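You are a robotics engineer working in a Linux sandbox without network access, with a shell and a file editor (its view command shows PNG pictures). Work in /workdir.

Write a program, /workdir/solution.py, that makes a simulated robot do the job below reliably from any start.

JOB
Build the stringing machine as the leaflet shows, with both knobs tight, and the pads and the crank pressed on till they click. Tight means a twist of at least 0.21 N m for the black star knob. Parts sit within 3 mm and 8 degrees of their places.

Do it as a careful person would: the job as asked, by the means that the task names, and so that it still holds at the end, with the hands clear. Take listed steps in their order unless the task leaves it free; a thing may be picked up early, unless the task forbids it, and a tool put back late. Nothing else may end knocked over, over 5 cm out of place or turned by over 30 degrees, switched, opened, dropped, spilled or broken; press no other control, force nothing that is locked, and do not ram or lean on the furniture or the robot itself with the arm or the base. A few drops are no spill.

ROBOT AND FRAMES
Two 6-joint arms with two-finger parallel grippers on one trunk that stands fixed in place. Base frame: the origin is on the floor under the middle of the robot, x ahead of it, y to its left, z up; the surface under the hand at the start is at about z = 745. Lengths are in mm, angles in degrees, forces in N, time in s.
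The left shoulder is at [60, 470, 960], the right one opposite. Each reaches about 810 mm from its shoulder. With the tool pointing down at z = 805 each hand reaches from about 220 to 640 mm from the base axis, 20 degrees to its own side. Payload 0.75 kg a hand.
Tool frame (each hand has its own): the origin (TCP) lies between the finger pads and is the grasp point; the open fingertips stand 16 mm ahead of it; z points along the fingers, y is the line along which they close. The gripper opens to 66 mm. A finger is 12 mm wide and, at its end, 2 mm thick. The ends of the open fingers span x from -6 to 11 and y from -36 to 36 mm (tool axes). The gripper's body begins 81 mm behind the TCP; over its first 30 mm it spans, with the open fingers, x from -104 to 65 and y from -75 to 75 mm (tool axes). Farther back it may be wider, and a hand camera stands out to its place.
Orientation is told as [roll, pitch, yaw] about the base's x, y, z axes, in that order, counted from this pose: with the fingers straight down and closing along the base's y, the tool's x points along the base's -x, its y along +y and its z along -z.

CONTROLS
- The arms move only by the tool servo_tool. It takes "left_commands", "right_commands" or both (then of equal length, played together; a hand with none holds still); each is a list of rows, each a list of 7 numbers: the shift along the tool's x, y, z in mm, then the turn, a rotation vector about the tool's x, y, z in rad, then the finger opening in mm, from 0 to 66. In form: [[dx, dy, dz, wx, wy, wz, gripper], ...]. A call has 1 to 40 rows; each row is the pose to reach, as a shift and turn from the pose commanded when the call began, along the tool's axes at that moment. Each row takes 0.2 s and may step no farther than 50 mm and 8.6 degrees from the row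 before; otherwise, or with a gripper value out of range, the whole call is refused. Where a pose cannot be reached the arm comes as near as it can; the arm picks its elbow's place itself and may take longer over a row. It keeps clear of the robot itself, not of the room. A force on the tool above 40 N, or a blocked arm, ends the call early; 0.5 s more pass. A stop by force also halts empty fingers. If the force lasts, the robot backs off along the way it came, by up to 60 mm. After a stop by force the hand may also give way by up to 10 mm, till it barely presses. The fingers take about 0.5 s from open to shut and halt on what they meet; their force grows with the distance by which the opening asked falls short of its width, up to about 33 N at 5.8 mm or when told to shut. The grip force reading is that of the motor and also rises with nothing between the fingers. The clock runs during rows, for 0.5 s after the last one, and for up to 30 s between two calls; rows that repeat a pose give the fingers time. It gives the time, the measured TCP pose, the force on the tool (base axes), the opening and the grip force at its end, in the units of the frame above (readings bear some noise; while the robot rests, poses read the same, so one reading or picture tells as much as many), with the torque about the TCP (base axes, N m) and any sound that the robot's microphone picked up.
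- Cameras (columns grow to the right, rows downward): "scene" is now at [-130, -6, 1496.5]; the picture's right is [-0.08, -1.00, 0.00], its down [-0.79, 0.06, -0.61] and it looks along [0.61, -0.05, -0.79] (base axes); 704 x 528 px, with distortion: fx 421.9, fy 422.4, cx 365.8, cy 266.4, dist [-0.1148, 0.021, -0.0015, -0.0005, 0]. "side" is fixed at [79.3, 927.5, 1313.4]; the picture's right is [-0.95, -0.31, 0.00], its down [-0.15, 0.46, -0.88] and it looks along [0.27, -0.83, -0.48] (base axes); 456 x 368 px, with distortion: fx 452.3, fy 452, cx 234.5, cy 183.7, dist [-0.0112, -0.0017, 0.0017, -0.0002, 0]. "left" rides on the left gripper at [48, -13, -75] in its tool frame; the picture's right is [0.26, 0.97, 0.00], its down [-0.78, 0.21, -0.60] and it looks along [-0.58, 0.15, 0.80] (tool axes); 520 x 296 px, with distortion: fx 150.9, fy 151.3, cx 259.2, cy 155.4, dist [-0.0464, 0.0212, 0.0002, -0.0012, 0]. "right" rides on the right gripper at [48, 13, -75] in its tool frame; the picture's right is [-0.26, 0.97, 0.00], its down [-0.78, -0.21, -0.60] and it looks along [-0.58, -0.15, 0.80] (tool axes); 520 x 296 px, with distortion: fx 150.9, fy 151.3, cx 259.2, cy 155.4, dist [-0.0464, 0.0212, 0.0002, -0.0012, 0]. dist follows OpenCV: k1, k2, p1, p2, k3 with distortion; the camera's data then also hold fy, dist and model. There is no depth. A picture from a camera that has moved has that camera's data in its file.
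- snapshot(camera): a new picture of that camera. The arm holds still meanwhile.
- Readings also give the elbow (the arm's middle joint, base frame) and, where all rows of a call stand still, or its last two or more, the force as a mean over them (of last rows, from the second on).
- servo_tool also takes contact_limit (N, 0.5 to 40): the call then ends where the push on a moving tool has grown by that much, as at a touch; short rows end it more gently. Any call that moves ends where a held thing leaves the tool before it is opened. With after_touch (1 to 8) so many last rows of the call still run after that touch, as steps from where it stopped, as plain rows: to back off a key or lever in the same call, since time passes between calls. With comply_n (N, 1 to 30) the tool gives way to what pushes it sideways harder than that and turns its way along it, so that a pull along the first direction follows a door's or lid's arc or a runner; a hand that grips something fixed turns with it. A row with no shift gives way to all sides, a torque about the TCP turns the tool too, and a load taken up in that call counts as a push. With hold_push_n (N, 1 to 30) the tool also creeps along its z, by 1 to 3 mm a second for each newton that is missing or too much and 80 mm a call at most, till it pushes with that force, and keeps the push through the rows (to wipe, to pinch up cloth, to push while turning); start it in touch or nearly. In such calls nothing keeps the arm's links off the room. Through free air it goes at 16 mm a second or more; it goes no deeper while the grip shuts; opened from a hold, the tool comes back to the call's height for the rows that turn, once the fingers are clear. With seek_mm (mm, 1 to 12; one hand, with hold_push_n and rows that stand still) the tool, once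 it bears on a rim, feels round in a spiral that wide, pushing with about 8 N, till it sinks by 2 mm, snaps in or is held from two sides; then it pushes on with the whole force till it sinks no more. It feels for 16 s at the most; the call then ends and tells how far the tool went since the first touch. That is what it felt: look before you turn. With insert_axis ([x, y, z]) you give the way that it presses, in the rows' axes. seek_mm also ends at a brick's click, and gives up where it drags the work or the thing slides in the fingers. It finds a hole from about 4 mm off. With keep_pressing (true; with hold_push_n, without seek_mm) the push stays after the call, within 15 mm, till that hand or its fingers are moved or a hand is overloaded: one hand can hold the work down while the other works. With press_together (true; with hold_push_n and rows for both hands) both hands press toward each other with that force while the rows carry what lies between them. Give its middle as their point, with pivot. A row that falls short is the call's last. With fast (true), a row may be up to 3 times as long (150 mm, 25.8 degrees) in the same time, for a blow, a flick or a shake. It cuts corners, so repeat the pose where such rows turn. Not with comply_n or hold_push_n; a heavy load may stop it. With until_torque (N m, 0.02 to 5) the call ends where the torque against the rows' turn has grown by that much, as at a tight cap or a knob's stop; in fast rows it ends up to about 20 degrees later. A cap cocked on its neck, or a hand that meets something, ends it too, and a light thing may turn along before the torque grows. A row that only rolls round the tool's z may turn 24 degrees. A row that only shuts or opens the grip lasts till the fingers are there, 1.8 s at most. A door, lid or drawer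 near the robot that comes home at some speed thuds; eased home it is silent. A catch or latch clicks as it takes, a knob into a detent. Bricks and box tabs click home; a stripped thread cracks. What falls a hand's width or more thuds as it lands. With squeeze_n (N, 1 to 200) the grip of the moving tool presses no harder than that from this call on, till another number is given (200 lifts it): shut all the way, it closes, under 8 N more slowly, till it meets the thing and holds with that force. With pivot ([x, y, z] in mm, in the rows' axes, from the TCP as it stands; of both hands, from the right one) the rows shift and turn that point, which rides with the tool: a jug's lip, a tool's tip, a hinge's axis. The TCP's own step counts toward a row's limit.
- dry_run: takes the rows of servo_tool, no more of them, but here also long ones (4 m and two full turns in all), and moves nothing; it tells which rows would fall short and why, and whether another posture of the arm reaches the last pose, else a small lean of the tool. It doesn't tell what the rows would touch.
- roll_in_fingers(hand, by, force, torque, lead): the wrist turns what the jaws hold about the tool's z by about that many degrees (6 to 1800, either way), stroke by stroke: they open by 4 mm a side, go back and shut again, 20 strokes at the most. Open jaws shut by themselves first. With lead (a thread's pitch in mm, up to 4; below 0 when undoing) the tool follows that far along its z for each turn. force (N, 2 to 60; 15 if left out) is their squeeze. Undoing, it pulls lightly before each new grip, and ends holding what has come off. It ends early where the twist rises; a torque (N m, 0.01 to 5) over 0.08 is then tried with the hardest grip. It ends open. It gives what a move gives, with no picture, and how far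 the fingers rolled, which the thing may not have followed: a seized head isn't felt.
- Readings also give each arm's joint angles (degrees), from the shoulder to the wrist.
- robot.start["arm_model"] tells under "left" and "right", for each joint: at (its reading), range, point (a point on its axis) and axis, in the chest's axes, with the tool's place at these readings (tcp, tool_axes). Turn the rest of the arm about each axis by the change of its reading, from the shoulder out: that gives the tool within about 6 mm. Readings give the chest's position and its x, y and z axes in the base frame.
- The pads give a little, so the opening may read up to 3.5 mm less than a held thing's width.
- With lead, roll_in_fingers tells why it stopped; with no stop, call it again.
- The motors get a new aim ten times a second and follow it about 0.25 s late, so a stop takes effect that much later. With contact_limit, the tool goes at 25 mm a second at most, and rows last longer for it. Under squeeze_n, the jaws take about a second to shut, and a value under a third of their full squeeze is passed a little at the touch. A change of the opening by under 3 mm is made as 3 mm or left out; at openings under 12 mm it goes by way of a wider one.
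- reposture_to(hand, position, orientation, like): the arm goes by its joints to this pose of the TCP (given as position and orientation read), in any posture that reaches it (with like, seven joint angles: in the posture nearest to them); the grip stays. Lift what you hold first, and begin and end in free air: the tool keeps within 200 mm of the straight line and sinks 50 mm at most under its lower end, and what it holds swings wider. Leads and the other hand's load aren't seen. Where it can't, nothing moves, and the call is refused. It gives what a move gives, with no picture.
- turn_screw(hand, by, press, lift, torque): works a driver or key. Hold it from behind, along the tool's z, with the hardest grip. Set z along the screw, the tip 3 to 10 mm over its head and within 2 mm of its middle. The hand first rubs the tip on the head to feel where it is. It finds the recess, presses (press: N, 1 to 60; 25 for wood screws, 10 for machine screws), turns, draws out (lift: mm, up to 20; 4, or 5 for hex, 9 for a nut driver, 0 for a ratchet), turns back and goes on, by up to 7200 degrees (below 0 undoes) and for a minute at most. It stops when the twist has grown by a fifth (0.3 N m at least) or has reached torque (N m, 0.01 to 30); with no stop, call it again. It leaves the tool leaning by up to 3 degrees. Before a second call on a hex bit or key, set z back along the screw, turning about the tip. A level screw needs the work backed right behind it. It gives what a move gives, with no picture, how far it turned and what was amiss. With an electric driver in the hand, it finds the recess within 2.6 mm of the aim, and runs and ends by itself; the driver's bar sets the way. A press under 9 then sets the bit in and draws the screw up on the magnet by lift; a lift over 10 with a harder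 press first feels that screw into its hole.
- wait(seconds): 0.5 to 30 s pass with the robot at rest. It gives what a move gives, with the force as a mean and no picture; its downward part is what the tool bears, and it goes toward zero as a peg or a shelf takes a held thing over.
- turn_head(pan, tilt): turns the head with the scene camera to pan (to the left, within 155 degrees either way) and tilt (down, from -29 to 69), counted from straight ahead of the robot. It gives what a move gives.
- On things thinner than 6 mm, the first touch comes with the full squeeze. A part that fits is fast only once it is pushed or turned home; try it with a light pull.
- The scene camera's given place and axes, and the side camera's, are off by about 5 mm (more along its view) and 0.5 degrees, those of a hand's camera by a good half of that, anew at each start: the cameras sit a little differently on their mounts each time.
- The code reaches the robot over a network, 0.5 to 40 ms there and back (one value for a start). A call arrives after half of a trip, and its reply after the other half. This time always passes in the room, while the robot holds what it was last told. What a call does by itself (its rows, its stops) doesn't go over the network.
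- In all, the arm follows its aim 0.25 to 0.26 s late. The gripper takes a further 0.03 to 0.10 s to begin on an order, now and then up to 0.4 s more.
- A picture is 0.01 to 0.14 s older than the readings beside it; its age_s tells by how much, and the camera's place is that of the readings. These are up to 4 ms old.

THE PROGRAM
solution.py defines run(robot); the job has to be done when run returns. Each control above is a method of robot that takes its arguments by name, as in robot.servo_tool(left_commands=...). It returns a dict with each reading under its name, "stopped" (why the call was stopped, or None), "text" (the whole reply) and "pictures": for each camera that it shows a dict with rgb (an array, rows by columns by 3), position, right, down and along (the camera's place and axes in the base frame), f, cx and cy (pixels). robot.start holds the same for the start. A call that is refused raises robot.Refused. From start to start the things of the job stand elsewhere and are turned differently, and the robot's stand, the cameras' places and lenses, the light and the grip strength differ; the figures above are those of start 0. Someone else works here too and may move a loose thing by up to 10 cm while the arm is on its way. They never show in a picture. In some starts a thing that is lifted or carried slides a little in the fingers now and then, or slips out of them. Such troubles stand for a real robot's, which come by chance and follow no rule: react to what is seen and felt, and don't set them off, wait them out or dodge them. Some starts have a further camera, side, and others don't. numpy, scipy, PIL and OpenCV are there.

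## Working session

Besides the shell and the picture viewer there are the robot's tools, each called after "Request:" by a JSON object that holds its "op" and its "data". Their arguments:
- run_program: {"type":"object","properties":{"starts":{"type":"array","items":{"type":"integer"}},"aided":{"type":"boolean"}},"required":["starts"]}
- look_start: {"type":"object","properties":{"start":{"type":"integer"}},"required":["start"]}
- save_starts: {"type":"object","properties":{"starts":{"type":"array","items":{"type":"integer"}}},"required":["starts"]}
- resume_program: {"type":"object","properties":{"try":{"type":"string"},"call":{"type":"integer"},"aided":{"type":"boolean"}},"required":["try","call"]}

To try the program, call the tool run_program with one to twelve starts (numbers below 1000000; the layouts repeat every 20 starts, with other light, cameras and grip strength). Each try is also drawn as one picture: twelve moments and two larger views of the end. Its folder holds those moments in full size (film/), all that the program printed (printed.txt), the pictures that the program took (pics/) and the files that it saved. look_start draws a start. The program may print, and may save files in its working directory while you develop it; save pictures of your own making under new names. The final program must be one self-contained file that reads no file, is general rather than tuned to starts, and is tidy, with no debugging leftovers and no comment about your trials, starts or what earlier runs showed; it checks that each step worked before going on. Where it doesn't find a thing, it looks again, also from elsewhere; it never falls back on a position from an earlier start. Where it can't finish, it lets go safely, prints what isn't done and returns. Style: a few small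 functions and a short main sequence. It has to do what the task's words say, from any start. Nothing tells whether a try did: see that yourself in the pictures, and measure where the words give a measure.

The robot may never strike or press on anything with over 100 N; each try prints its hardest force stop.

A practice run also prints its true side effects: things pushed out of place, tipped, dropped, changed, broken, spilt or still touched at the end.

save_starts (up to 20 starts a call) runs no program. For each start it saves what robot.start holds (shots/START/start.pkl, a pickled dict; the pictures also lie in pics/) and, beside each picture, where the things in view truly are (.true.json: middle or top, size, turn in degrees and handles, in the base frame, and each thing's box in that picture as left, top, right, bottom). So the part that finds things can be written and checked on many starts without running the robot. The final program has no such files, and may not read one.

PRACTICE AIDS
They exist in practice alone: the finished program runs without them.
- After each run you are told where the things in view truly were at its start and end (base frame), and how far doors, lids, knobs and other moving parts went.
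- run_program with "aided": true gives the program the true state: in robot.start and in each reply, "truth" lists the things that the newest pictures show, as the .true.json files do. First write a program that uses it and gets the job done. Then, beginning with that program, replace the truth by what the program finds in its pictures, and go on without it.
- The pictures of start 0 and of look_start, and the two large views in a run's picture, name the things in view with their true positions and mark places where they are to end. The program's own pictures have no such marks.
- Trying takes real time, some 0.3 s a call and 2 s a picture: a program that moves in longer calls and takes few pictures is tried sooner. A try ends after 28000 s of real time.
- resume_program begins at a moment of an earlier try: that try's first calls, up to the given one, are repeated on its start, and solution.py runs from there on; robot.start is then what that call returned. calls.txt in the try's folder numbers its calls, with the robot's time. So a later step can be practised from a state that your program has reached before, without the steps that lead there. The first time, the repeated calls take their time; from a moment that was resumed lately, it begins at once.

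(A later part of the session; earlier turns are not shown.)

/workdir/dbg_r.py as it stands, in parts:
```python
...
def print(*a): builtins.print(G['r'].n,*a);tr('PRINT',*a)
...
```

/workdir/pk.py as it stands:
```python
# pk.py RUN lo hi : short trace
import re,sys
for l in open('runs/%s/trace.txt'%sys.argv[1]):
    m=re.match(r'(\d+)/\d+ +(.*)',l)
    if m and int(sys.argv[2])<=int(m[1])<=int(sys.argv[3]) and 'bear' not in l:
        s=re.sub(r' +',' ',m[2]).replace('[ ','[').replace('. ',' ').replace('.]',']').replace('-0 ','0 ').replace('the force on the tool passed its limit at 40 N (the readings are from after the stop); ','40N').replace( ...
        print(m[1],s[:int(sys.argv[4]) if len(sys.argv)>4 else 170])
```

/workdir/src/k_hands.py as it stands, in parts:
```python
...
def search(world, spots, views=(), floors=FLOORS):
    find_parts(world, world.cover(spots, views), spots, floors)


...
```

View /workdir/runs/051_start83/film.png

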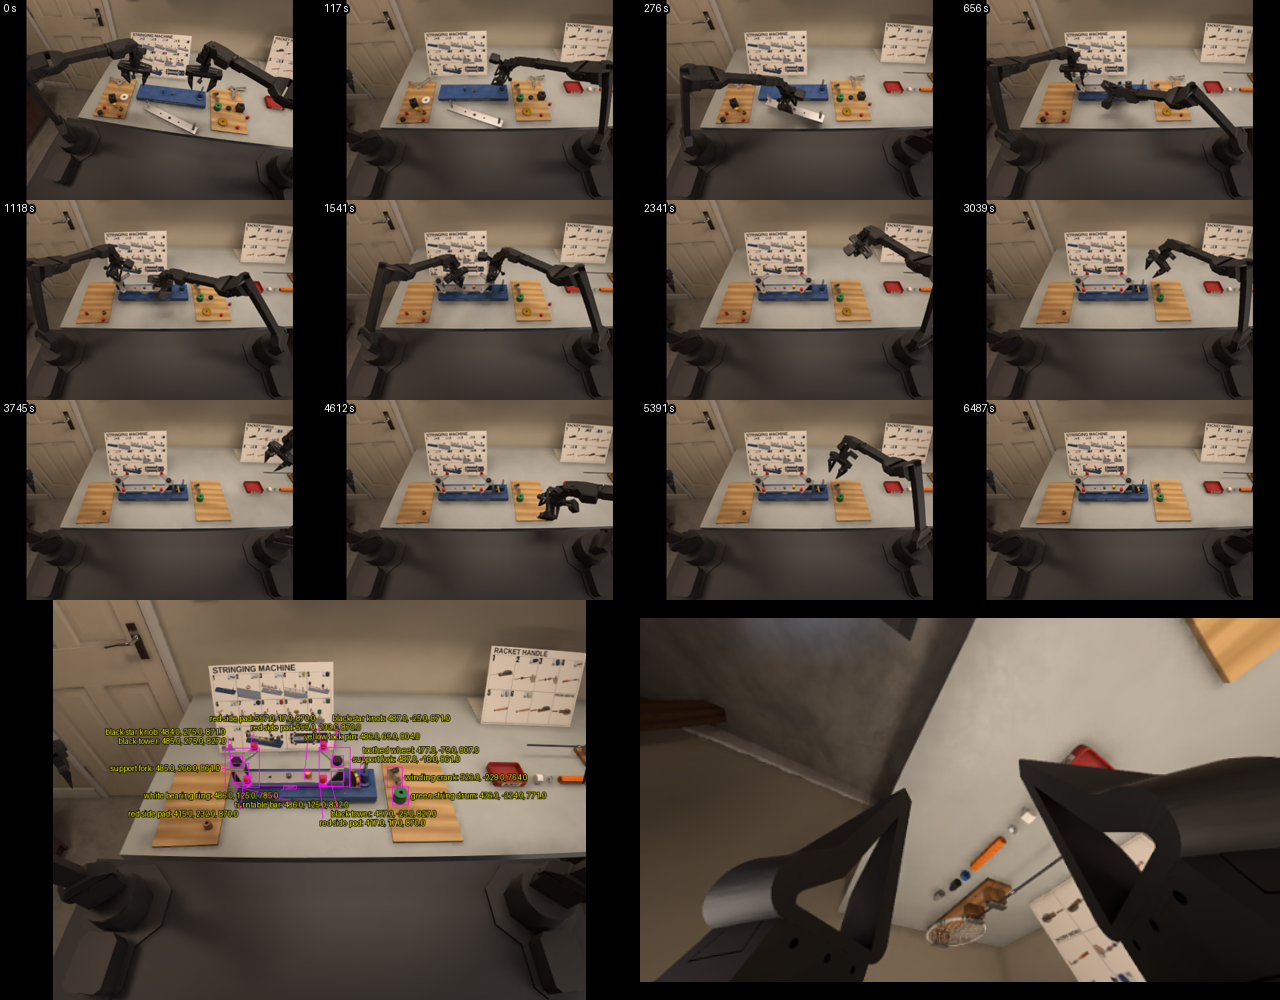

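```bash
cd /workdir && for r in runs/04[289]_* runs/051_*; do echo "--- $r"; awk '/===== wheel/{f=1} /===== drum/{f=0} f' $r/trace.txt | grep -E "peck|lower|PRINT|take" | sed -E 's/ +/ /g; s/moved //; s/bar [-0-9.]+ //' | cut -c1-150 | head -9; done
```

```text
--- runs/042_start40
840/2176 take wheel right True merit 0.67 lean 0 open 66 gap 55.4 [ 272.8 -271.4 759.1]
847/2192 peck [-0.4 0.2 -0.4]/1 T[-6.2 -2.4 -0. ] y163 t0 lean 0 set [-0.4 -0.7] end [-0.1 0.5] lv 54 -7.1
849/2196 lower True [-0.3 0.7 -1. 0.2 -0.1 -0.1] F[3. 1.9 4.5]
--- runs/042_start44
1247/3090 take wheel right True merit 0.64 lean 0 open 66 gap 55.3 [ 438.4 -423.3 759.1]
1253/3105 peck [-0.3 0.1 -0.3]/0 T[-1.4 -3.7 1.1] y101 t0 lean 0 set [ 0.2 -0.3] end [-1. -0.3] lv 54 -6.6
1255/3109 lower True [ 0.4 0.7 0.8 0. 0.1 -0.1] F[2.9 0.7 1.9]
--- runs/042_start45
942/2407 take wheel right True merit 0.68 lean 9 open 66 gap 53.9 [ 305. -409.8 759.1]
949/2422 peck [-0.2 0. -0.6]/0 T[-6.8 0.3 0.9] y-48 t0 lean 10 set [-0. -0.5] end [-0.5 1. ] lv 53 -6.1
951/2426 lower True [ 0.3 0.4 -1.4 0.1 -0.2 0.2] F[-0.2 -0.5 2.5]
--- runs/042_start46
1181/2940 take wheel right True merit 0.61 lean 0 open 66 gap 54.4 [ 352.9 -317.9 759.1]
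1185/2951 peck [ 0.1 0. -0.4]/0 T[-5.8 -2. 0.4] y100 t0 lean 0 set [-0.5 -0.2] end [-0.4 0.6] lv 54 -10.5
1187/2956 lower True [ 0.5 0.1 -1.1 -0.3 -0.2 0.5] F[4.9 4.2 6.9]
--- runs/042_start48
862/2293 take wheel right True merit 0.63 lean 0 open 66 gap 53.9 [ 297.1 -257. 759.1]
868/2307 peck [ 0. 0.2 -0.7]/0 T[-4.7 -1.1 -0.3] y88 t0 lean 0 set [ 0.1 -0.1] end [-0.6 0.7] lv 53 -7.9
870/2312 lower True [-0.1 1.1 -0.8 0. 0. 0.2] F[3.3 1.1 2.7]
--- runs/042_start51
1079/2748 take wheel right True merit 0.70 lean 9 open 66 gap 55.2 [ 416.7 -304.6 759.1]
1087/2768 peck [-0. -0.1 -1. ]/0 T[-3.4 -6.4 1.4] y-127 t0 lean 10 set [ 0.5 -0.3] end [ 2.5 -1.3] lv 53 -5.4
1089/2779 lower False [ 1.8 -0.7 43.1 -0.7 0.5 -0.1] F[4.5 3.9 2.2]
1097/2790 peck [-0.1 -0.3 1.4]/0 T[-4.3 -5.9 0.4] y-130 t28 lean 10 set [-0.5 -0.7] end [ 1.2 -0.9] lv 54 -4.5
1099/2805 lower False [ 0.1 -1. 43.8 1.6 -2.3 -0.4] F[9. 6.7 3.1]
1109/2819 peck [-0.1 -0.3 0.2]/0 T[-3.3 -6.1 1.8] y-132 t21 lean 10 set [0.1 0.2] end [ 0.4 -0.8] lv 54 -6.1
1111/2838 lower False [ 0.9 -0. 41. -1.5 -0.2 -1.2] F[-14. -14.7 3.3]
1112/2840 PRINT trying again: the wheel doesn't go down
1134/2893 take wheel right True merit 0.66 lean 10 open 66 gap 54.7 [ 402.2 -279.9 759.1]
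--- runs/042_start58
885/2454 take wheel right True merit 0.67 lean 0 open 66 gap 55.3 [ 332.2 -368.6 759.1]
890/2468 peck [-0.6 0.4 -0.5]/0 T[-7. -8. 1.2] y-176 t1 lean 0 set [-0.4 -0.1] end [-1. 0.3] lv 53 -8.2
892/2472 lower True [-0.6 0.6 -1.7 -0.1 -0.2 0.2] F[2.5 0.4 4.2]
--- runs/042_start60
925/2418 take wheel right True merit 0.64 lean 0 open 66 gap 55.4 [ 285.7 -271.1 759.1]
931/2433 peck [-0.4 -0.4 -0.2]/1 T[-5.2 3. -0.5] y162 t1 lean 1 set [0.3 0. ] end [0.1 0.2] lv 54 -8.2
933/2438 lower True [ 1. 0.7 -0.6 -0.1 0.4 -0.1] F[5.1 3.1 7.7]
--- runs/042_start61
969/2616 take wheel right True merit 0.68 lean 0 open 66 gap 53.6 [ 309.8 -314.5 759.1]
976/2632 peck [0.4 0.3 0.5]/0 T[ 0.5 -4.4 -0.7] y43 t1 lean 0 set [0.5 0.3] end [0.5 0.3] lv 54 -4.9
978/2637 lower True [-0.3 0.2 1.6 0.2 -0.3 -0. ] F[ 2.2 -0.2 2.2]
--- runs/042_start62
892/2465 take wheel right True merit 0.54 lean 0 open 66 gap 55.4 [ 371.8 -309.1 759.1]
901/2483 peck [ 0. 0.2 -0.8]/0 T[-0.4 0.9 0.2] y93 t0 lean 0 set [ 0.2 -0.6] end [ 0.3 -0.2] lv 53 -5.9
903/2487 lower True [ 0.3 0.6 0.6 0.2 -0.3 0.1] F[ 1.1 -1.4 2.2]
--- runs/048_start63
1047/2630 take wheel right True merit 0.67 lean 9 open 66 gap 55.4 [ 324.7 -253.5 759.1]
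1058/2655 peck [ 0.1 0.5 -0.2]/1 T[-1.8 -4.1 0.3] y-77 t0 lean 10 set [ 0.2 -0.6] end [ 0.3 -0.2] lv 54 -5.9
1060/2660 lower True [-0.1 -0. 0.7 0. -0.1 -0.5] F[1.4 0.6 2.4]
--- runs/048_start64
1114/2840 take wheel right True merit 0.66 lean 0 open 66 gap 55.4 [ 436.4 -426. 759.1]
1124/2861 peck [-0.2 0.3 -0.9]/0 T[-0.4 -0.9 0.7] y106 t1 lean 0 set [-0.6 -0.1] end [0.6 0.8] lv 53 -4.2
1126/2868 lower True [ 0.3 0.5 -1.4 0.1 -0.4 -0.2] F[-2.8 0. -0.1]
--- runs/048_start65
1026/2636 take wheel right True merit 0.72 lean 9 open 66 gap 53.5 [ 295.6 -427.9 759.1]
1032/2650 peck [ 0.1 0.2 -0.1]/1 T[-4.1 2. -1.3] y-44 t0 lean 10 set [-0.2 -0.8] end [-1. -0.6] lv 54 -7.2
1034/2654 lower True [ 0.2 -0.4 0.6 -0.2 -0.1 0.2] F[ 3.7 -1.3 2.5]
--- runs/048_start66
--- runs/048_start67
1420/2984 take wheel right True merit 0.63 lean 0 open 66 gap 54.5 [ 336.7 -270.3 759.1]
1426/2999 peck [ 0.3 0.5 -0.7]/1 T[ 0.1 -3.9 0.1] y81 t0 lean 0 set [0.1 0.7] end [-0.8 1.1] lv 53 -6.6
1428/3004 lower True [-0.2 0.9 -0. 0.2 -0.1 -0.2] F[1.7 0.7 2.2]
--- runs/048_start68
--- runs/048_start69
872/2397 take wheel right True merit 0.59 lean 0 open 66 gap 55.0 [ 364.2 -296.5 759.1]
881/2416 peck [-0.7 -0.2 -0.5]/1 T[-4.4 -0.7 -0.3] y-172 t0 lean 0 set [-0.2 0.4] end [-0.3 0.9] lv 54 -5.6
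883/2421 lower True [-0.2 1.3 -0.6 -0. -0.1 0. ] F[-2.7 -2.6 2.3]
--- runs/048_start70
--- runs/048_start71
1576/4003 take wheel right True merit 0.63 lean 9 open 66 gap 55.2 [ 413. -298. 759.1]
1584/4024 peck [ 0.7 -0.4 -0.8]/1 T[-2.5 -4.6 0.7] y-127 t1 lean 10 set [ 0. -0.3] end [ 0.7 -2. ] lv 53 -8.7
1586/4038 lower True [-0.8 -2.3 -2.5 0.6 -0.8 -0.2] F[6.5 5.6 1.2]
--- runs/048_start72
797/2381 take wheel right True merit 0.66 lean 0 open 66 gap 54.5 [ 331.4 -376.7 759.1]
804/2397 peck [-0.4 0.3 0.6]/0 T[ 1.4 -1.4 -1.6] y110 t0 lean 0 set [-0.6 -0.2] end [-0.3 0.3] lv 54 -6.8
806/2402 lower True [-0.3 0.1 0.1 -0.1 -0. -0. ] F[ 0.7 -0.8 4.7]
--- runs/049_start66
998/2630 take wheel right True merit 0.45 lean 0 open 66 gap 54.1 [ 357.2 -325.9 759.1]
1005/2646 peck [-0.1 0.5 0.7]/1 T[-6.1 -6.1 -0.3] y101 t1 lean 0 set [-0.1 0.1] end [-0.2 1.4] lv 54 -5.1
1007/2650 lower True [-0.7 0.6 1.8 0.1 0.1 -0.2] F[-0.1 0.4 3.1]
--- runs/049_start70
1052/2555 take wheel right True merit 0.63 lean 0 open 66 gap 54.8 [ 276.9 -372. 759.1]
1059/2571 peck [0.6 0.5 0.7]/0 T[ 0.7 5.6 -0.2] y100 t0 lean 0 set [-0.4 -0.2] end [ 0.9 -0.3] lv 54 -4.1
1062/2588 lower True [-0.4 -2.4 0.4 0.1 -0.5 -0.1] F[ 0.1 -1.3 6.7]
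--- runs/049_start73
1028/2592 take wheel right True merit 0.71 lean 10 open 66 gap 54.7 [ 274. -391.7 759.1]
1033/2605 peck [-0.4 0.5 -0.1]/0 T[-7.2 -4.4 1. ] y-51 t0 lean 10 set [-0.5 -0.1] end [-0.5 0.4] lv 54 -6.6
1035/2609 lower True [-0.2 0.1 -0.3 -0.3 -0.1 0.1] F[ 1.3 -0.6 2.9]
--- runs/049_start74
971/2595 take wheel right True merit 0.54 lean 0 open 66 gap 54.8 [ 333.6 -418. 759.1]
980/2614 peck [-0.5 0.5 -0.1]/0 T[-1.4 5.8 1.3] y97 t0 lean 0 set [ 0.1 -0.4] end [0.1 0.6] lv 54 -7.0
982/2621 lower True [ 0.8 0.3 -2.4 0.3 -1. -0. ] F[0.8 0.3 2.4]
--- runs/049_start75
1197/3197 take wheel right True merit 0.66 lean 9 open 66 gap 53.5 [ 362. -236.9 759.1]
1204/3215 peck [ 0.1 -0. -0.3]/0 T[ 4.7 3.1 -0.6] y-31 t1 lean 9 set [-0.1 0.1] end [0.1 0.4] lv 54 -7.2
1206/3220 lower True [-0.2 0.2 -0.9 0.1 0. -0.1] F[3.8 1.3 5.1]
--- runs/049_start76
--- runs/049_start77
--- runs/049_start78
1048/2767 take wheel right True merit 0.57 lean 0 open 66 gap 55.2 [ 333.4 -376.8 759.1]
1052/2779 peck [ 0.1 0.3 -0.3]/0 T[-3.7 1.6 -0. ] y-176 t0 lean 0 set [-0.3 0. ] end [0.1 0.4] lv 54 -10.1
1054/2783 lower True [-0.4 -0.6 -0.9 -0. 0. -0.2] F[2.4 1. 7. ]
--- runs/049_start79
927/2386 take wheel right True merit 0.64 lean 9 open 66 gap 55.4 [ 296.7 -371.9 759.1]
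933/2400 peck [-0.1 0.2 0.2]/1 T[ 0.8 1.7 -0.2] y92 t1 lean 10 set [-0. 0.8] end [-0.4 0.7] lv 54 -7.5
935/2404 lower True [ 0.1 0.2 0.1 0.1 -0.1 -0.1] F[ 0.2 -1. 3.7]
--- runs/049_start80
1038/2645 take wheel right True merit 0.68 lean 0 open 66 gap 55.2 [ 269.6 -261. 759.1]
1043/2658 peck [-0.4 0.2 -0.5]/0 T[-3.8 2.2 0.7] y165 t0 lean 0 set [-0.5 -0.4] end [-0.9 0.4] lv 53 -7.7
1045/2663 lower True [-0.5 0.9 -1. -0.1 0.1 -0. ] F[ 0.5 -0.3 1.4]
--- runs/051_start76
1001/2523 take wheel right True merit 0.44 lean 0 open 66 gap 54.7 [ 315.2 -378.8 759.1]
1008/2538 peck [0.2 0.3 1. ]/0 T[ 0.6 5.3 -1.3] y96 t0 lean 0 set [-0.3 -0. ] end [ 0.4 -0.6] lv 54 -4.7
1010/2557 lower False [ 0.5 -1.6 47.6 0.5 -0.7 -0.8] F[8. 5.5 7.1]
1018/2567 peck [0. 0.5 0.5]/0 T[ 0.7 4.9 -0.5] y108 t35 lean 0 set [-0.3 0.3] end [ 0.1 -0.1] lv 54 -5.7
1020/2586 lower False [ 0.5 -0.8 47.1 -0.7 0.6 -0.7] F[-0.2 -1.2 8.6]
1031/2601 peck [0. 0.5 0.5]/0 T[0. 5.3 0.4] y108 t33 lean 0 set [ 0. -0.] end [0.9 0.5] lv 54 -4.9
1033/2612 lower False [ 0.1 -1.1 46.8 -0.3 -0.5 -0.4] F[6.4 3.6 3.1]
1035/2615 PRINT trying again: the wheel doesn't go down
1101/2687 take wheel right True merit 0.73 lean 9 open 66 gap 55.4 [ 264. -170.4 750.1]
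--- runs/051_start77
1354/3534 take wheel right True merit 0.63 lean 0 open 66 gap 53.6 [ 345.6 -349.7 759.1]
1355/3536 PRINT trying again: the wheel slipped out of the right hand
1380/3587 take wheel right True merit 0.65 lean 0 open 66 gap 53.8 [ 343.4 -348.8 759.1]
1388/3605 peck [ 0.2 0.3 -1.4]/0 T[-8.2 -1.1 0.1] y-14 t2 lean 0 set [ 0.1 -0.2] end [1. 0.8] lv 53 -5.4
1390/3610 lower True [ 0.7 0.8 -0.1 0.4 -0.3 0. ] F[2.6 0.6 1.6]
--- runs/051_start81
1009/2708 take wheel right True merit 0.66 lean 0 open 66 gap 53.5 [ 316.4 -330.9 759.1]
1014/2721 peck [-0.7 0.4 -0.5]/1 T[-0.6 -4.3 1.2] y46 t0 lean 0 set [-0.2 -0.5] end [-1. 0.4] lv 54 -8.0
1016/2725 lower True [-0.4 0.3 -0.9 0.2 -0.1 -0.1] F[-0.5 -0.9 1.1]
--- runs/051_start82
846/2431 take wheel right True merit 0.59 lean 0 open 66 gap 55.2 [ 342.5 -318.8 759.1]
851/2443 peck [-0.5 0.5 -0.1]/0 T[-0.1 -0.3 0.6] y84 t0 lean 0 set [-0.1 -0.5] end [-0.2 -0.3] lv 54 -7.6
853/2447 lower True [-0.4 0.5 -1. 0.1 -0.3 0.1] F[1.6 0.3 2.1]
--- runs/051_start83
1028/2609 take wheel right True merit 0.68 lean 9 open 66 gap 55.3 [ 365.8 -249.4 759.1]
1038/2632 peck [ 0.1 0.3 -0.8]/0 T[-2.7 -1. 0.6] y-76 t0 lean 10 set [0.1 0.7] end [0.2 1.9] lv 53 -2.7
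1046/2644 peck [-0.1 0.4 0.9]/1 T[-1.8 -2.5 -0.4] y-76 t12 lean 11 set [ 0.5 -0. ] end [-0.3 3. ] lv 52 -5.4
1048/2663 lower False [-2.5 3.2 45.4 2.1 -2. 0.4] F[19.4 18.6 3.5]
1058/2676 peck [-0.1 -0.3 1.2]/0 T[-1.1 -3.5 4.1] y-96 t47 lean 9 set [0.8 0.1] end [-1.4 4.6] lv 54 -6.4
1060/2695 lower False [-1.9 4.9 43.2 0.7 -0.3 -1.2] F[-12.7 -10.8 4.5]
1069/2709 PRINT trying again: the wheel isn't seen in its place
1167/3008 PRINT trying again: no wheel could be taken
1269/3304 PRINT trying again: no wheel could be taken
--- runs/051_start84
1217/3134 take wheel right True merit 0.60 lean 0 open 66 gap 55.1 [ 432.2 -422.3 759.1]
1225/3153 peck [-0.1 0.4 -0.7]/0 T[1.1 0.3 0.3] y99 t0 lean 0 set [0.7 0.5] end [0.2 0.7] lv 53 -6.6
1227/3157 lower True [ 0.7 0.7 0. 0.2 -0. -0.2] F[ 1.5 -0.8 2.3]
--- runs/051_start85
925/2401 take wheel right True merit 0.68 lean 9 open 66 gap 55.1 [ 288.6 -419.3 759.1]
933/2418 peck [-0.1 0.5 -0. ]/1 T[ 0.5 6.3 -0.8] y-36 t0 lean 10 set [0.2 0.7] end [0.5 1.1] lv 54 -7.3
935/2423 lower True [ 0.9 0.4 -0. -0.1 0. 0. ] F[ 0.9 -1.7 3.5]
--- runs/051_start86
987/2649 take wheel right True merit 0.55 lean 0 open 66 gap 55.4 [ 339.8 -328. 759.1]
992/2662 peck [ 0.1 0.3 -0.7]/0 T[-5.3 -0.9 -0.3] y87 t0 lean 0 set [ 0.3 -0.4] end [-0.5 -0.1] lv 53 -8.8
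994/2666 lower True [-0.8 0.1 -1.2 -0.2 0.1 -0.2] F[-2.1 -2.5 3.9]
--- runs/051_start87
1409/3107 PRINT trying again: the fingers closed to 0 mm on the wheel
1434/3158 take wheel right True merit 0.62 lean 0 open 66 gap 55.1 [ 307.3 -291.9 759.1]
1441/3175 peck [-0.1 0.2 -1.2]/0 T[2.8 1.9 0.1] y96 t0 lean 0 set [-0.7 0.4] end [-0.6 1.3] lv 53 -7.2
1443/3179 lower True [ 0.2 1.3 0.3 -0.3 0.2 -0.2] F[1.6 0.1 1.9]
--- runs/051_start88
922/2386 take wheel right True merit 0.62 lean 0 open 66 gap 53.6 [ 282.6 -253.1 759.1]
923/2391 PRINT trying again: the wheel slipped out of the right hand
944/2432 PRINT trying again: the wheel slipped out of the right hand
970/2484 take wheel right True merit 0.63 lean 0 open 66 gap 53.7 [ 309. -223.8 759.1]
976/2498 peck [-0.2 0.5 -0.6]/0 T[-4.1 -2.2 0.2] y122 t0 lean 0 set [-0.3 0.1] end [-0.4 0.8] lv 53 -6.4
978/2502 lower True [-0.3 1.1 -0.2 0.2 -0.4 0.1] F[0.6 0.4 3. ]
--- runs/051_start89
893/2421 take wheel right True merit 0.58 lean 0 open 66 gap 55.4 [ 364.3 -294.8 759.1]
905/2445 peck [-0.8 -0.2 -0.2]/1 T[-2.9 -0. 0.6] y-160 t0 lean 1 set [1.1 0.5] end [-0.1 0.8] lv 54 -6.2
907/2449 lower True [ 1. 1.4 -0.2 0.1 -0.1 0.2] F[1. 0.4 2.4]
--- runs/051_start90
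972/2349 take wheel right True merit 0.63 lean 0 open 66 gap 54.2 [ 284.4 -377.1 759.1]
977/2361 peck [-0.3 0.3 -0.2]/0 T[0.1 3.8 1.2] y102 t0 lean 0 set [ 0.4 -0.3] end [-0.3 0.8] lv 54 -8.1
979/2366 lower True [-0.2 0.8 -1.2 0.1 -0.3 0. ] F[2.9 1.2 2.3]
```

```bash
cd /workdir && cat src/h_kinds.py && python3 rv.py 051_start83 1028 1062 2
```

```text
# ---------------------------------------------------------------- kinds of parts and where to take them

PAD_MIDDLE = 2.0
FINGER_TIP = 16.0


def grip_at(spot, across, width, depths, cost=0.0, flips=(1,), middle=PAD_MIDDLE):
    """Grips (tool pose in the part's frame, width, cost) that close across a spot, coming from all sides."""
    across = np.array(across, float)
    for flip, angle, (rank, depth) in itertools.product(flips, range(0, 360, 10), enumerate(depths)):
        along = spin(across * angle * DEG) @ (X if across[2] else -Z)
        axes = np.array([np.cross(across * flip, along), across * flip, along]).T
        yield pose(spot - axes @ [middle, 0, FINGER_TIP - depth], axes), width, cost + 0.7 * rank


class Grips:
    """Those of the grips that leave the hand clear of the shape; load is the weight in N that they bear."""

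    def __init__(self, shape, grips, load=0.0, room=1.5):
        own, self.load = [Body(shape, np.eye(4))], load
        grips = [grip for grip in grips if clearance(hand_at(grip[0], grip[1] + 9), own, 3) > room]
        self.poses, self.widths, self.costs = (np.array([grip[k] for grip in grips]) for k in range(3))


class Kind:
    """turns is how many times the part looks the same in a full turn; rests are the other ways that it can lie.

    paint gives its colour and the number of the solid that has it.
    """

    def __init__(self, name, shape, count, paint, turns, grips, rests=()):
        self.name, self.shape, self.count, self.turns, self.rests = name, shape, count, turns, [np.eye(3), *rests]
        self.grips = Grips(shape, itertools.chain(*grips), 7.0 * (shape is BAR))
        self.reversible = name in ("ring", "tower", "wheel", "drum")
        self.likes = np.array([flat(0, 0, 0, 2 * np.pi * k / turns) for k in range(turns)])
        self.colour, (planes, middle, radius) = paint[0], shape.solids[paint[1]]
        points = middle + np.random.default_rng(0).uniform(-radius - 8, radius + 8, (40000, 3))
        depth = (points @ planes[:, :3].T + planes[:, 3]).max(1)
        self.core, self.halo = points[depth < -2][:30], points[(depth > 5) & (depth < 8)][:50]


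ROUND, BOTH = 24, (1, -1)
RED, YELLOW, GREEN, BLACK, PALE, BROWN = range(6)
ON_SIDE, ON_HEAD = spin(Y * 90 * DEG), spin(Y * 180 * DEG)
KINDS = {kind.name: kind for kind in (
    Kind("bar", BAR, 1, (PALE, 0), 2, [grip_at((0, 0, 7), Y, 48, (5, 3.5, 2))]),
    Kind("fork", FORK, 2, (PALE, 0), 1, [grip_at((-8, 0, 4.6), X, 56, (3, 1.5), 0, BOTH),
                                         grip_at((-29, 0, 4.6), Y, 28, (3, 1.5), 12, BOTH),
                                         *(grip_at((18, 38 * k, 4.6), (0.8, -0.6 * k, 0), 21.5, (3,), 40, BOTH) for k in BOTH)]),
    Kind("wheel", WHEEL, 1, (YELLOW, 0), ROUND, [grip_at((0, 0, 5), Y, 55, (3.5, 2, 0.5))]),
    Kind("ring", RING, 1, (PALE, 0), ROUND, [grip_at((0, 0, 6), Y, 54, (4, 2.5, 1))]),
    Kind("tower", TOWER, 2, (BLACK, 0), 4, [grip_at((0, 0, 27), Y, 40, (12, 8))], [ON_SIDE]),
    Kind("drum", DRUM, 1, (GREEN, 1), ROUND, [grip_at((0, 0, 17), Y, 44, (15, 12))], [ON_SIDE]),
    Kind("crank", CRANK, 1, (BLACK, 2), 1,
         [grip_at((0, 0, 6), Y, 22, (4, 2.5), 0, BOTH), grip_at((50, 0, 26), X, 16, (7, 5, 3), 30, BOTH),
          grip_at((50, 0, 26), Y, 16, (7,), 30, BOTH)], [spin(X * 90 * DEG), spin(X * -90 * DEG)]),
    Kind("knob", KNOB, 2, (BLACK, 0), 6, [grip_at((0, 0, 15), Y, 28, (9, 6)), grip_at((0, 0, 15), X, 32, (9, 6), 6)],
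         [ON_SIDE @ spin(Z * 90 * DEG), ON_HEAD]),
    Kind("pin", PIN, 1, (YELLOW, 0), ROUND, [grip_at((0, 0, 32), Y, 20, (9, 7, 4))], [ON_SIDE, ON_HEAD]),
    Kind("pad", PAD, 4, (RED, 0), ROUND, [grip_at((0, 0, 11), Y, 18, (7, 5, 3)), grip_at((0, 0, 10), Z, 20, (6,), 30)],
         [ON_SIDE, ON_HEAD]),
    Kind("holder", HOLDER, 1, (BROWN, 0), ROUND, []))}


class Part(Body):
    def __init__(self, kind, at):
        super().__init__(kind.shape, at)
        self.kind, self.merit, self.even, self.inspected = kind, 0.0, True, False

    def plain(self):
        """Whether it was clearly seen to stand upright."""
        return self.merit > 0.55 and self.even and self.pose[2, 2] > 0.99

    def middle(self):
        return carry(self.pose, self.shape.middle)
```

View /workdir/v/rv.png

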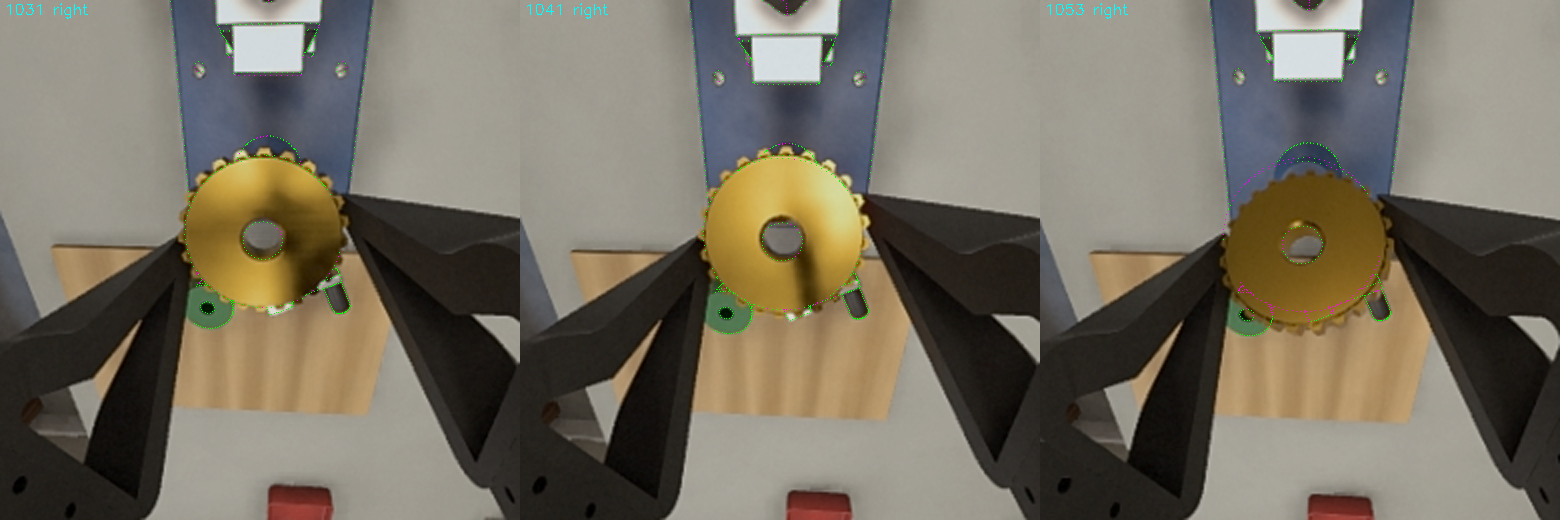

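```bash
cd /workdir && cat > t35.py <<'E'
import re,glob,collections
st=collections.defaultdict(list)
for r in sorted(glob.glob('runs/04[289]_*')+glob.glob('runs/05[1-9]_*')):
    kind=None;cur=None
    for l in open(r+'/trace.txt'):
        m=re.search(r'===== (\w+)',l)
        if m: kind=m[1]
        if ' take ' in l and 'True' in l: cur=[];st[kind].append((r[5:].replace('_start','/'),cur))
        m=re.search(r'(peck|feel) moved \[.*?\]/(\d+) (?:T\[.*?\] y-?\d+ t(\d+))?.* (\S+)$',l.strip())
        if m and cur is not None: cur.append('%s%s|%s'%(m[1][0],m[2],m[3]))
        if ' lower ' in l and cur is not None: cur.append('OK' if 'True' in l else 'NO')
for k,v in st.items():
    v=[x for x in v if x[1]]
    n=[sum(e[0]=='p' for e in c) for _,c in v]
    print(k,len(v),'pecks',sorted(collections.Counter(n).items()))
    for r,c in v:
        if sum(e[0]=='p' for e in c)>3 or 'NO' in c or any(e[0] in 'pf' and e.split('|')[1]!='None' and abs(int(e[1:].split('|')[0])-min(int(e.split('|')[1]),180-int(e.split('|')[1])))>6 for e in c): print('    ',r,' '.join(c))
E
python3 t35.py
```

```text
ring 48 pecks [(1, 24), (2, 17), (3, 1), (4, 1), (12, 1), (14, 1), (16, 1), (18, 1), (28, 1)]
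     042/45 p2|4 p0|19 OK
     048/66 p0|1 p0|12 NO
     048/66 p1|1 p1|1 p1|3 p1|2 p1|3 p1|3 p1|5 p1|5 p1|6 p1|6 p1|6 p1|6 NO p0|38 NO p0|49 NO
     048/66 p0|1 p0|1 p1|2 p1|1 p0|1 p1|2 p1|2 p1|2 p1|2 p1|2 p1|2 p1|2 p1|2 p1|2 p1|2 p1|2 NO p0|40 NO p0|51 NO
     048/66 p1|6 p0|1 NO p0|55 NO p0|55 NO
     048/66 p0|0 p0|1 p0|0 p0|0 p0|0 p0|0 p0|1 p0|0 p0|0 p0|0 p1|0 p0|1 NO p13|12 p13|0 p13|0 p13|1 p13|1 p13|0 p15|1 p15|0 p15|1 p15|0 p15|1 p15|0 p15|0 p15|1 p15|0 p15|1
     048/66 p0|0 p0|1 p0|1 p0|0 p0|1 p0|1 p1|1 p1|1 p1|1 p0|1 p1|1 p1|1 p1|1 p1|2 p1|2 p1|1
     048/66 p0|1 p0|0 p1|1 p1|1 p1|1 p1|1 p1|1 p1|1 p1|1 p1|1 p1|1 p1|1 OK
     049/74 p0|0 p0|15 NO p11|13 OK
     049/79 p0|0 p0|12 OK
     051/86 p0|1 p0|7 OK
bar 64 pecks [(1, 27), (2, 21), (5, 1), (6, 3), (8, 1), (9, 1), (16, 9), (19, 1)]
     042/62 p0|0 p3|4 p6|2 p7|1 p9|3 OK
     048/66 p0|0 p0|2 p1|1 p2|3 p2|2 p4|3 p3|1 p5|3 p5|2 p5|1 p7|4 p8|4 p8|2 p8|2 p9|4 p11|4
     048/66 p0|0 p0|3 p0|3 p1|5 p3|5 p3|4 p3|4 p5|6 p5|5 p5|5 p7|7 p8|7 p9|6 p9|6 p10|8 p10|7
     048/66 p0|0 p0|2 p1|1 p2|3 p2|3 p5|4 p5|3 p6|4 p6|3 p6|2 p8|4 p8|3 p10|9 p10|8 p10|10 p10|9
     048/66 p0|0 p1|3 p1|3 p0|4 p1|5 p2|5 p3|5 p6|6 p5|5 p5|4 p6|4 p7|7 p7|5 p7|6 p9|8 p9|6
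     048/66 p0|1 p0|1 p0|1 p1|3 p2|2 p3|3 p3|3 p5|4 p5|2 p8|5 p8|3 p8|3 p9|3 p11|4 p11|5 p13|6
     048/66 p0|0 p0|3 p0|3 p2|5 p3|7 p5|6 p6|5 p6|6 p7|6 p7|6 p8|7 p9|7 p9|6 p10|8 p11|9 p11|7
     048/66 p0|0 p0|1 p2|2 p3|3 p7|4 p5|3 p5|2 p5|2 p6|2 p6|2 p8|4 p8|3 p8|3 p10|4 p11|5 p11|4
     048/66 p0|0 p1|1 p0|1 p1|3 p1|2 p2|3 p3|3 p2|4 p2|3 p2|4 p1|3 p4|5 p1|3 p3|5 p2|4 p6|4
     048/68 p1|1 p0|0 p0|0 p0|0 p0|1 p0|1 OK
     048/71 p0|0 p0|2 p7|9 p7|7 p7|6 p8|6 p9|6 p13|11 p11|9 p11|10 p11|10 p11|11 p12|10 p11|9 p12|10 p11|10
     048/71 p0|0 p2|5 p7|8 p7|7 p12|10 p12|6 p12|6 p12|7 p13|9 p12|7 p13|9 p13|9 p13|8 p10|8 p1|19 NO p9|13 p0|18 NO p10|13 p9|18 NO
     049/66 p0|0 p0|2 p1|2 p7|8 p7|6 p7|4 p7|3 p7|3 OK
     049/78 p0|0 p0|2 p1|5 p1|4 p3|5 p6|6 OK
     051/83 p0|1 p0|1 p0|1 p0|1 p0|1 p0|1 OK
     051/86 p0|0 NO p5|8 p5|7 p5|7 p7|7 p9|8 p9|7 p10|5 p10|5 OK
pin 39 pecks [(1, 27), (2, 10), (4, 1), (16, 1)]
     042/45 p0|1 p0|6 p0|6 p0|6 OK
     048/71 p0|1 p0|1 p0|1 p0|1 p0|1 p0|1 p0|2 p0|1 p0|1 p0|2 p0|1 p0|2 p0|2 p0|2 p0|2 p0|2
tower 78 pecks [(1, 76), (2, 1), (3, 1)]
     048/69 p1|0 NO p0|1 NO p0|1 NO
     051/77 p1|2 NO
     051/86 p1|0 NO
fork 77 pecks [(1, 75), (2, 1), (4, 1)]
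     051/77 p0|0 p1|1 p0|2 p1|3 OK
     051/89 p0|0 NO
knob 76 pecks [(1, 52), (2, 10), (3, 9), (6, 1), (12, 2), (16, 2)]
     042/44 f0|1 p0|1 p0|1 p0|1 p0|1 p0|1 p0|3 p0|4 p0|4 p0|3 p0|3 p0|4 p0|4 p0|4 p0|4 p0|3 p0|4
     048/64 f1|1 p0|0 p1|0 p1|0 p1|0 p0|1 p0|1 p0|1 p1|1 p0|1 p1|0 p1|1 p0|1 OK
     049/80 f0|1 p0|5 p0|5 p0|4 p0|5 p0|5 p0|5 p1|5 p0|5 p0|5 p1|6 p0|6 p0|5 OK
     051/84 f0|1 p0|1 p0|0 p0|0 p0|0 p0|0 p0|0 p0|1 p0|1 p0|0 p0|1 p0|1 p0|1 p0|1 p0|1 p0|1 p0|1
     051/85 f0|1 p0|0 p0|1 p0|0 p0|1 p0|1 p0|1 OK
pad 152 pecks [(1, 91), (2, 28), (3, 20), (4, 3), (5, 1), (6, 1), (7, 1), (9, 2), (10, 1), (16, 4)]
     042/46 f0|1 p0|0 p0|0 p0|0 p0|0 p0|0 p0|0 p0|1 p0|0 p0|1 OK
     042/46 f0|0 p0|0 p0|0 p9|1 p0|10 p0|0 p0|1 p10|0 p9|11 p0|10 OK
     042/46 f0|1 p0|1 p0|6 NO f0|7 p0|7 OK
     042/61 f0|0 p0|1 p0|1 p0|1 p0|1 p0|2 OK
     048/63 f0|1 p0|1 p0|4 p0|5 p0|4 p0|4 p0|4 OK
     048/67 f0|1 p0|1 p0|0 p0|1 p0|1 p0|1 p0|1 p0|1 p0|1 p0|1 p0|1 p0|1 p0|1 p0|2 p0|3 p0|3 p0|3
     049/73 f0|0 p1|1 p0|0 p0|1 p1|1 OK
     049/78 f0|0 p0|0 p0|1 p0|0 p0|0 p0|0 p0|0 p0|1 p0|0 p0|1 p0|0 OK
     049/79 f0|1 p0|1 p0|1 p0|1 p0|1 OK
     049/79 f0|0 p0|0 p0|0 p0|0 p0|1 OK
     051/77 f0|8 p0|8 p0|8 p0|8 p0|8 p0|8 p0|8 p0|8 p0|7 p0|7 p0|7 p0|7 p0|5 p0|4 p0|4 p0|4 p0|2
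     051/83 f0|1 p0|1 p0|4 p0|7 OK
     051/87 f0|1 p0|0 p0|1 p0|1 p0|1 p0|0 p0|1 p0|0 p0|1 p0|1 p0|1 p0|1 p0|1 p0|0 p0|1 p0|1 p0|1
     051/87 f0|0 p0|0 p0|0 p0|1 p0|0 p0|0 p0|0 p0|0 p0|0 p0|0 p0|0 p0|0 p0|1 p0|0 p0|1 p0|0 p0|0
     051/88 f0|0 p0|0 p0|1 p0|1 p0|2 p0|9 p5|11 p0|7 OK
     051/88 f0|0 p0|1 p0|7 OK
wheel 39 pecks [(1, 36), (3, 3)]
     042/51 p0|0 NO p0|28 NO p0|21 NO
     051/76 p0|0 NO p0|35 NO p0|33 NO
     051/83 p0|0 p1|12 NO p0|47 NO
drum 37 pecks [(1, 34), (2, 1), (3, 2)]
     042/40 p0|4 NO p0|1 NO p0|2 OK
     051/77 p0|4 NO p0|3 OK
     051/82 p1|5 NO p0|1 NO p0|2 NO
crank 36 pecks [(1, 27), (2, 2), (3, 5), (6, 1), (10, 1)]
     042/51 f1|0 p1|1 p1|0 p1|0 p0|0 p0|0 p0|1 OK
     049/78 f0|0 p0|0 p1|1 p0|1 p1|0 p0|0 p1|1 p0|0 p0|0 p0|0 p0|1 OK
```

```bash
cd /workdir && python3 pk.py 051_start87 880 1070 170 | grep -v "every row" | cut -c1-150; echo; python3 pk.py 051_start84 455 630 170 | grep -v "every row" | cut -c1-150
```

```text
887 peck [-0.1 0.1 0.4]/0 T[2 3.5 -0.7] y-61 t0 bar -1.8 lean 50 set [0.4 0.1] end [2.1 0.8] lv 14 -1.9
896 peck [0 0.1 0.4]/0 T[1.3 4.5 -0.5] y-61 t1 bar -1.0 lean 49 set [0.1 -0.3] end [2 -0.9] lv 14 -1.5
906 peck [0 0.1 0.4]/0 T[1.7 4.4 0.4] y-60 t1 bar -0.2 lean 49 set [0.6 0.4] end [2.5 1.2] lv 13 -1.4
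913 peck [0 0.1 0.4]/0 T[1.4 3.7 0.5] y-59 t1 bar 0.6 lean 49 set [-0.3 0.4] end [1.7 0.3] lv 13 -1.3
919 peck [-0.1 0.1 0.4]/0 T[1.8 3.5 -0.1] y-58 t0 bar 1.1 lean 49 set [0.3 0.2] end [1.7 0.3] lv 13 0.8
926 peck [-0.1 0 -0.5]/0 T[1.5 4.4 0.3] y-58 t1 bar 1.0 lean 49 set [0.1 -0.1] end [2.5 0 ] lv 13 -1.0
937 peck [-0.1 0 -0.5]/0 T[2.3 3.6 0 ] y-58 t0 bar 1.2 lean 49 set [0.5 0 ] end [2.1 0.3] lv 13 -0.9
946 peck [-0.1 0 -0.5]/0 T[1.5 4.3 -0.6] y-58 t1 bar 1.2 lean 49 set [-0.8 0 ] end [0.5 2.6] lv 13 -0.1
960 peck [-0.1 0 -0.5]/0 T[1.8 4.4 0.1] y-58 t1 bar 0.9 lean 49 set [0.4 0.4] end [2.6 2.1] lv 13 -0.3
967 peck [-0.1 0 -0.5]/0 T[1.9 3.7 -0.5] y-58 t1 bar 0.4 lean 49 set [0.4 -0.2] end [2.1 1 ] lv 13 -1.8
974 peck [-0.1 0 -0.5]/0 T[1.8 3.7 -0.4] y-59 t1 bar 0.9 lean 49 set [0.1 0.1] end [0.9 2 ] lv 13 1.9
983 peck [0 0.2 -2.7]/0 T[1.5 4.3 -0.3] y-58 t1 bar 0.8 lean 49 set [0.3 0.3] end [2.2 1.9] lv 13 -0.3
990 peck [0 0.2 -2.6]/0 T[1.9 4.3 0.3] y-59 t0 bar 0.7 lean 49 set [-0.4 0.4] end [1.4 0.5] lv 13 -0.7
999 peck [0 0.2 -2.6]/0 T[1.7 3.7 -0.4] y-59 t1 bar 1.0 lean 49 set [0.6 0.3] end [2.1 0.2] lv 13 0.0
1009 peck [0.1 0.4 -4.7]/0 T[2.4 4.5 -0.2] y-58 t1 bar 1.3 lean 50 set [0.2 0.4] end [1.4 2 ] lv 11 2.2
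1017 peck [0.1 0.4 -4.7]/0 T[2.5 4.3 -0.4] y-58 t1 bar 1.0 lean 50 set [0.3 -0.1] end [3.7 -0.2] lv 13 -0.9
1018 PRINT trying again: the pad doesn't go on
1031 put [0 0.1 0 ]/0 T[-0.8 1.6 -0.6] y-90 t90 bar 0.2 [302.8 -414.3 762.9] [1 0 0]
1037 gauge fork 0.9 [0.4 0.3 0 0 0 0.4] m 0.54 T[1.3 1.4 0.2] y91 t0
1046 inspect pad 0.64 True [309.4 -412.6 762.9] [1 0 -0] T[3.2 0.9 0.1] y-90 t90
1060 take pad right True merit 0.67 lean 40 open 36 gap 16.7 [309.4 -412.9 762.9]
1067 feel [0 0.2 0.8]/0 T[1.6 4.3 -0.1] y-59 t0 bar 0.9 lean 50 set [0.9 0 ] end [1.5 1.6] lv 13 0.6

457 peck [0.2 0.1 0.7]/0 T[4.1 -1.4 -0.8] y89 t1 bar -1.3 lean 29 set [0.4 -0.2] end [3.6 -2 ] lv 15 -1.0
466 peck [0.2 0.1 0.7]/0 T[4 -1.3 -0.8] y88 t0 bar -1.9 lean 29 set [0.3 0.1] end [3.3 -0.9] lv 14 -0.5
474 peck [0.2 0.1 0.7]/0 T[4.7 -1.5 -1.2] y88 t0 bar -2.3 lean 30 set [0.7 0.1] end [3.3 -1.3] lv 15 -0.4
482 peck [0.2 0.1 0.7]/0 T[5 -1.1 -1.5] y88 t0 bar -2.2 lean 29 set [-0.2 0.1] end [2.3 -1.3] lv 15 -0.7
493 peck [0.2 0.2 0.7]/0 T[4.9 -1.9 -0.7] y88 t0 bar -2.3 lean 29 set [-0.2 -0.5] end [3.7 -2.6] lv 14 -1.0
502 peck [0.1 0.1 0.6]/0 T[4.4 -1.2 -1 ] y88 t0 bar -2.3 lean 29 set [0.1 0.1] end [2.2 1.2] lv 15 -1.5
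511 peck [0.2 0.2 0.7]/0 T[4.1 -1.3 -0.7] y88 t1 bar -2.3 lean 29 set [-0.3 -0.6] end [3.1 -2.4] lv 15 -0.9
518 peck [0.2 0.1 0.7]/0 T[4.4 -1 -1.5] y88 t1 bar -2.3 lean 30 set [0.6 -0.2] end [3.3 -1.9] lv 15 -1.2
527 peck [0.2 0.2 0.6]/0 T[4.4 -1.6 -1.3] y88 t0 bar -2.3 lean 30 set [-0.6 -0.3] end [3.1 -2.4] lv 15 -0.9
535 peck [0.2 0.1 0.6]/0 T[4.7 -0.6 -0.9] y87 t1 bar -2.3 lean 30 set [0 -0.4] end [2.7 -2.2] lv 15 -0.6
548 peck [0.2 0.2 0.6]/0 T[4.2 -0.7 -1.3] y88 t1 bar -2.3 lean 29 set [0.1 0.1] end [3.9 -1.8] lv 15 -0.9
557 peck [0.1 0.1 0.6]/0 T[4.1 -1.2 -1.2] y88 t1 bar -2.3 lean 29 set [0.2 -0.3] end [2.9 -2.5] lv 15 -0.7
565 peck [0.2 0.2 0.6]/0 T[4.9 -1.5 -1.2] y88 t1 bar -2.3 lean 30 set [0.3 -0.4] end [2.7 -1.6] lv 15 -1.2
572 peck [0.2 0.2 0.6]/0 T[4 -1.2 -0.3] y88 t1 bar -2.3 lean 29 set [0.4 0 ] end [2.6 -1.3] lv 14 -1.1
579 peck [0.2 0.1 0.6]/0 T[4 -1.3 -1.2] y88 t1 bar -2.2 lean 30 set [0.4 0.3] end [3 -1.5] lv 15 -0.5
592 settle failed [-2.5 3.2 -5 0.3 0.5 0.1]
592 peck [0.2 0.2 0.6]/0 T[4.7 -1.4 -0.8] y88 t1 bar -2.3 lean 30 set [-2.5 3.2] end [-2.5 3.2] lv 14 None
592 PRINT trying again: the knob doesn't go on
607 put [0.2 0.1 0.6]/0 T[4.1 -2.8 -0.5] y60 t1 bar 0.0 [593.8 214.6 754 ] [0 0 1]
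621 gauge fork 0.5 [-0.3 -0.2 0 0 0 1 ] m 0.57 T[2.7 0.6 0.3] y-91 t0
628 inspect knob 0.60 True [594.2 211.1 765 ] [0 0 1] T[4.1 1.4 0 ] y60 t0
```

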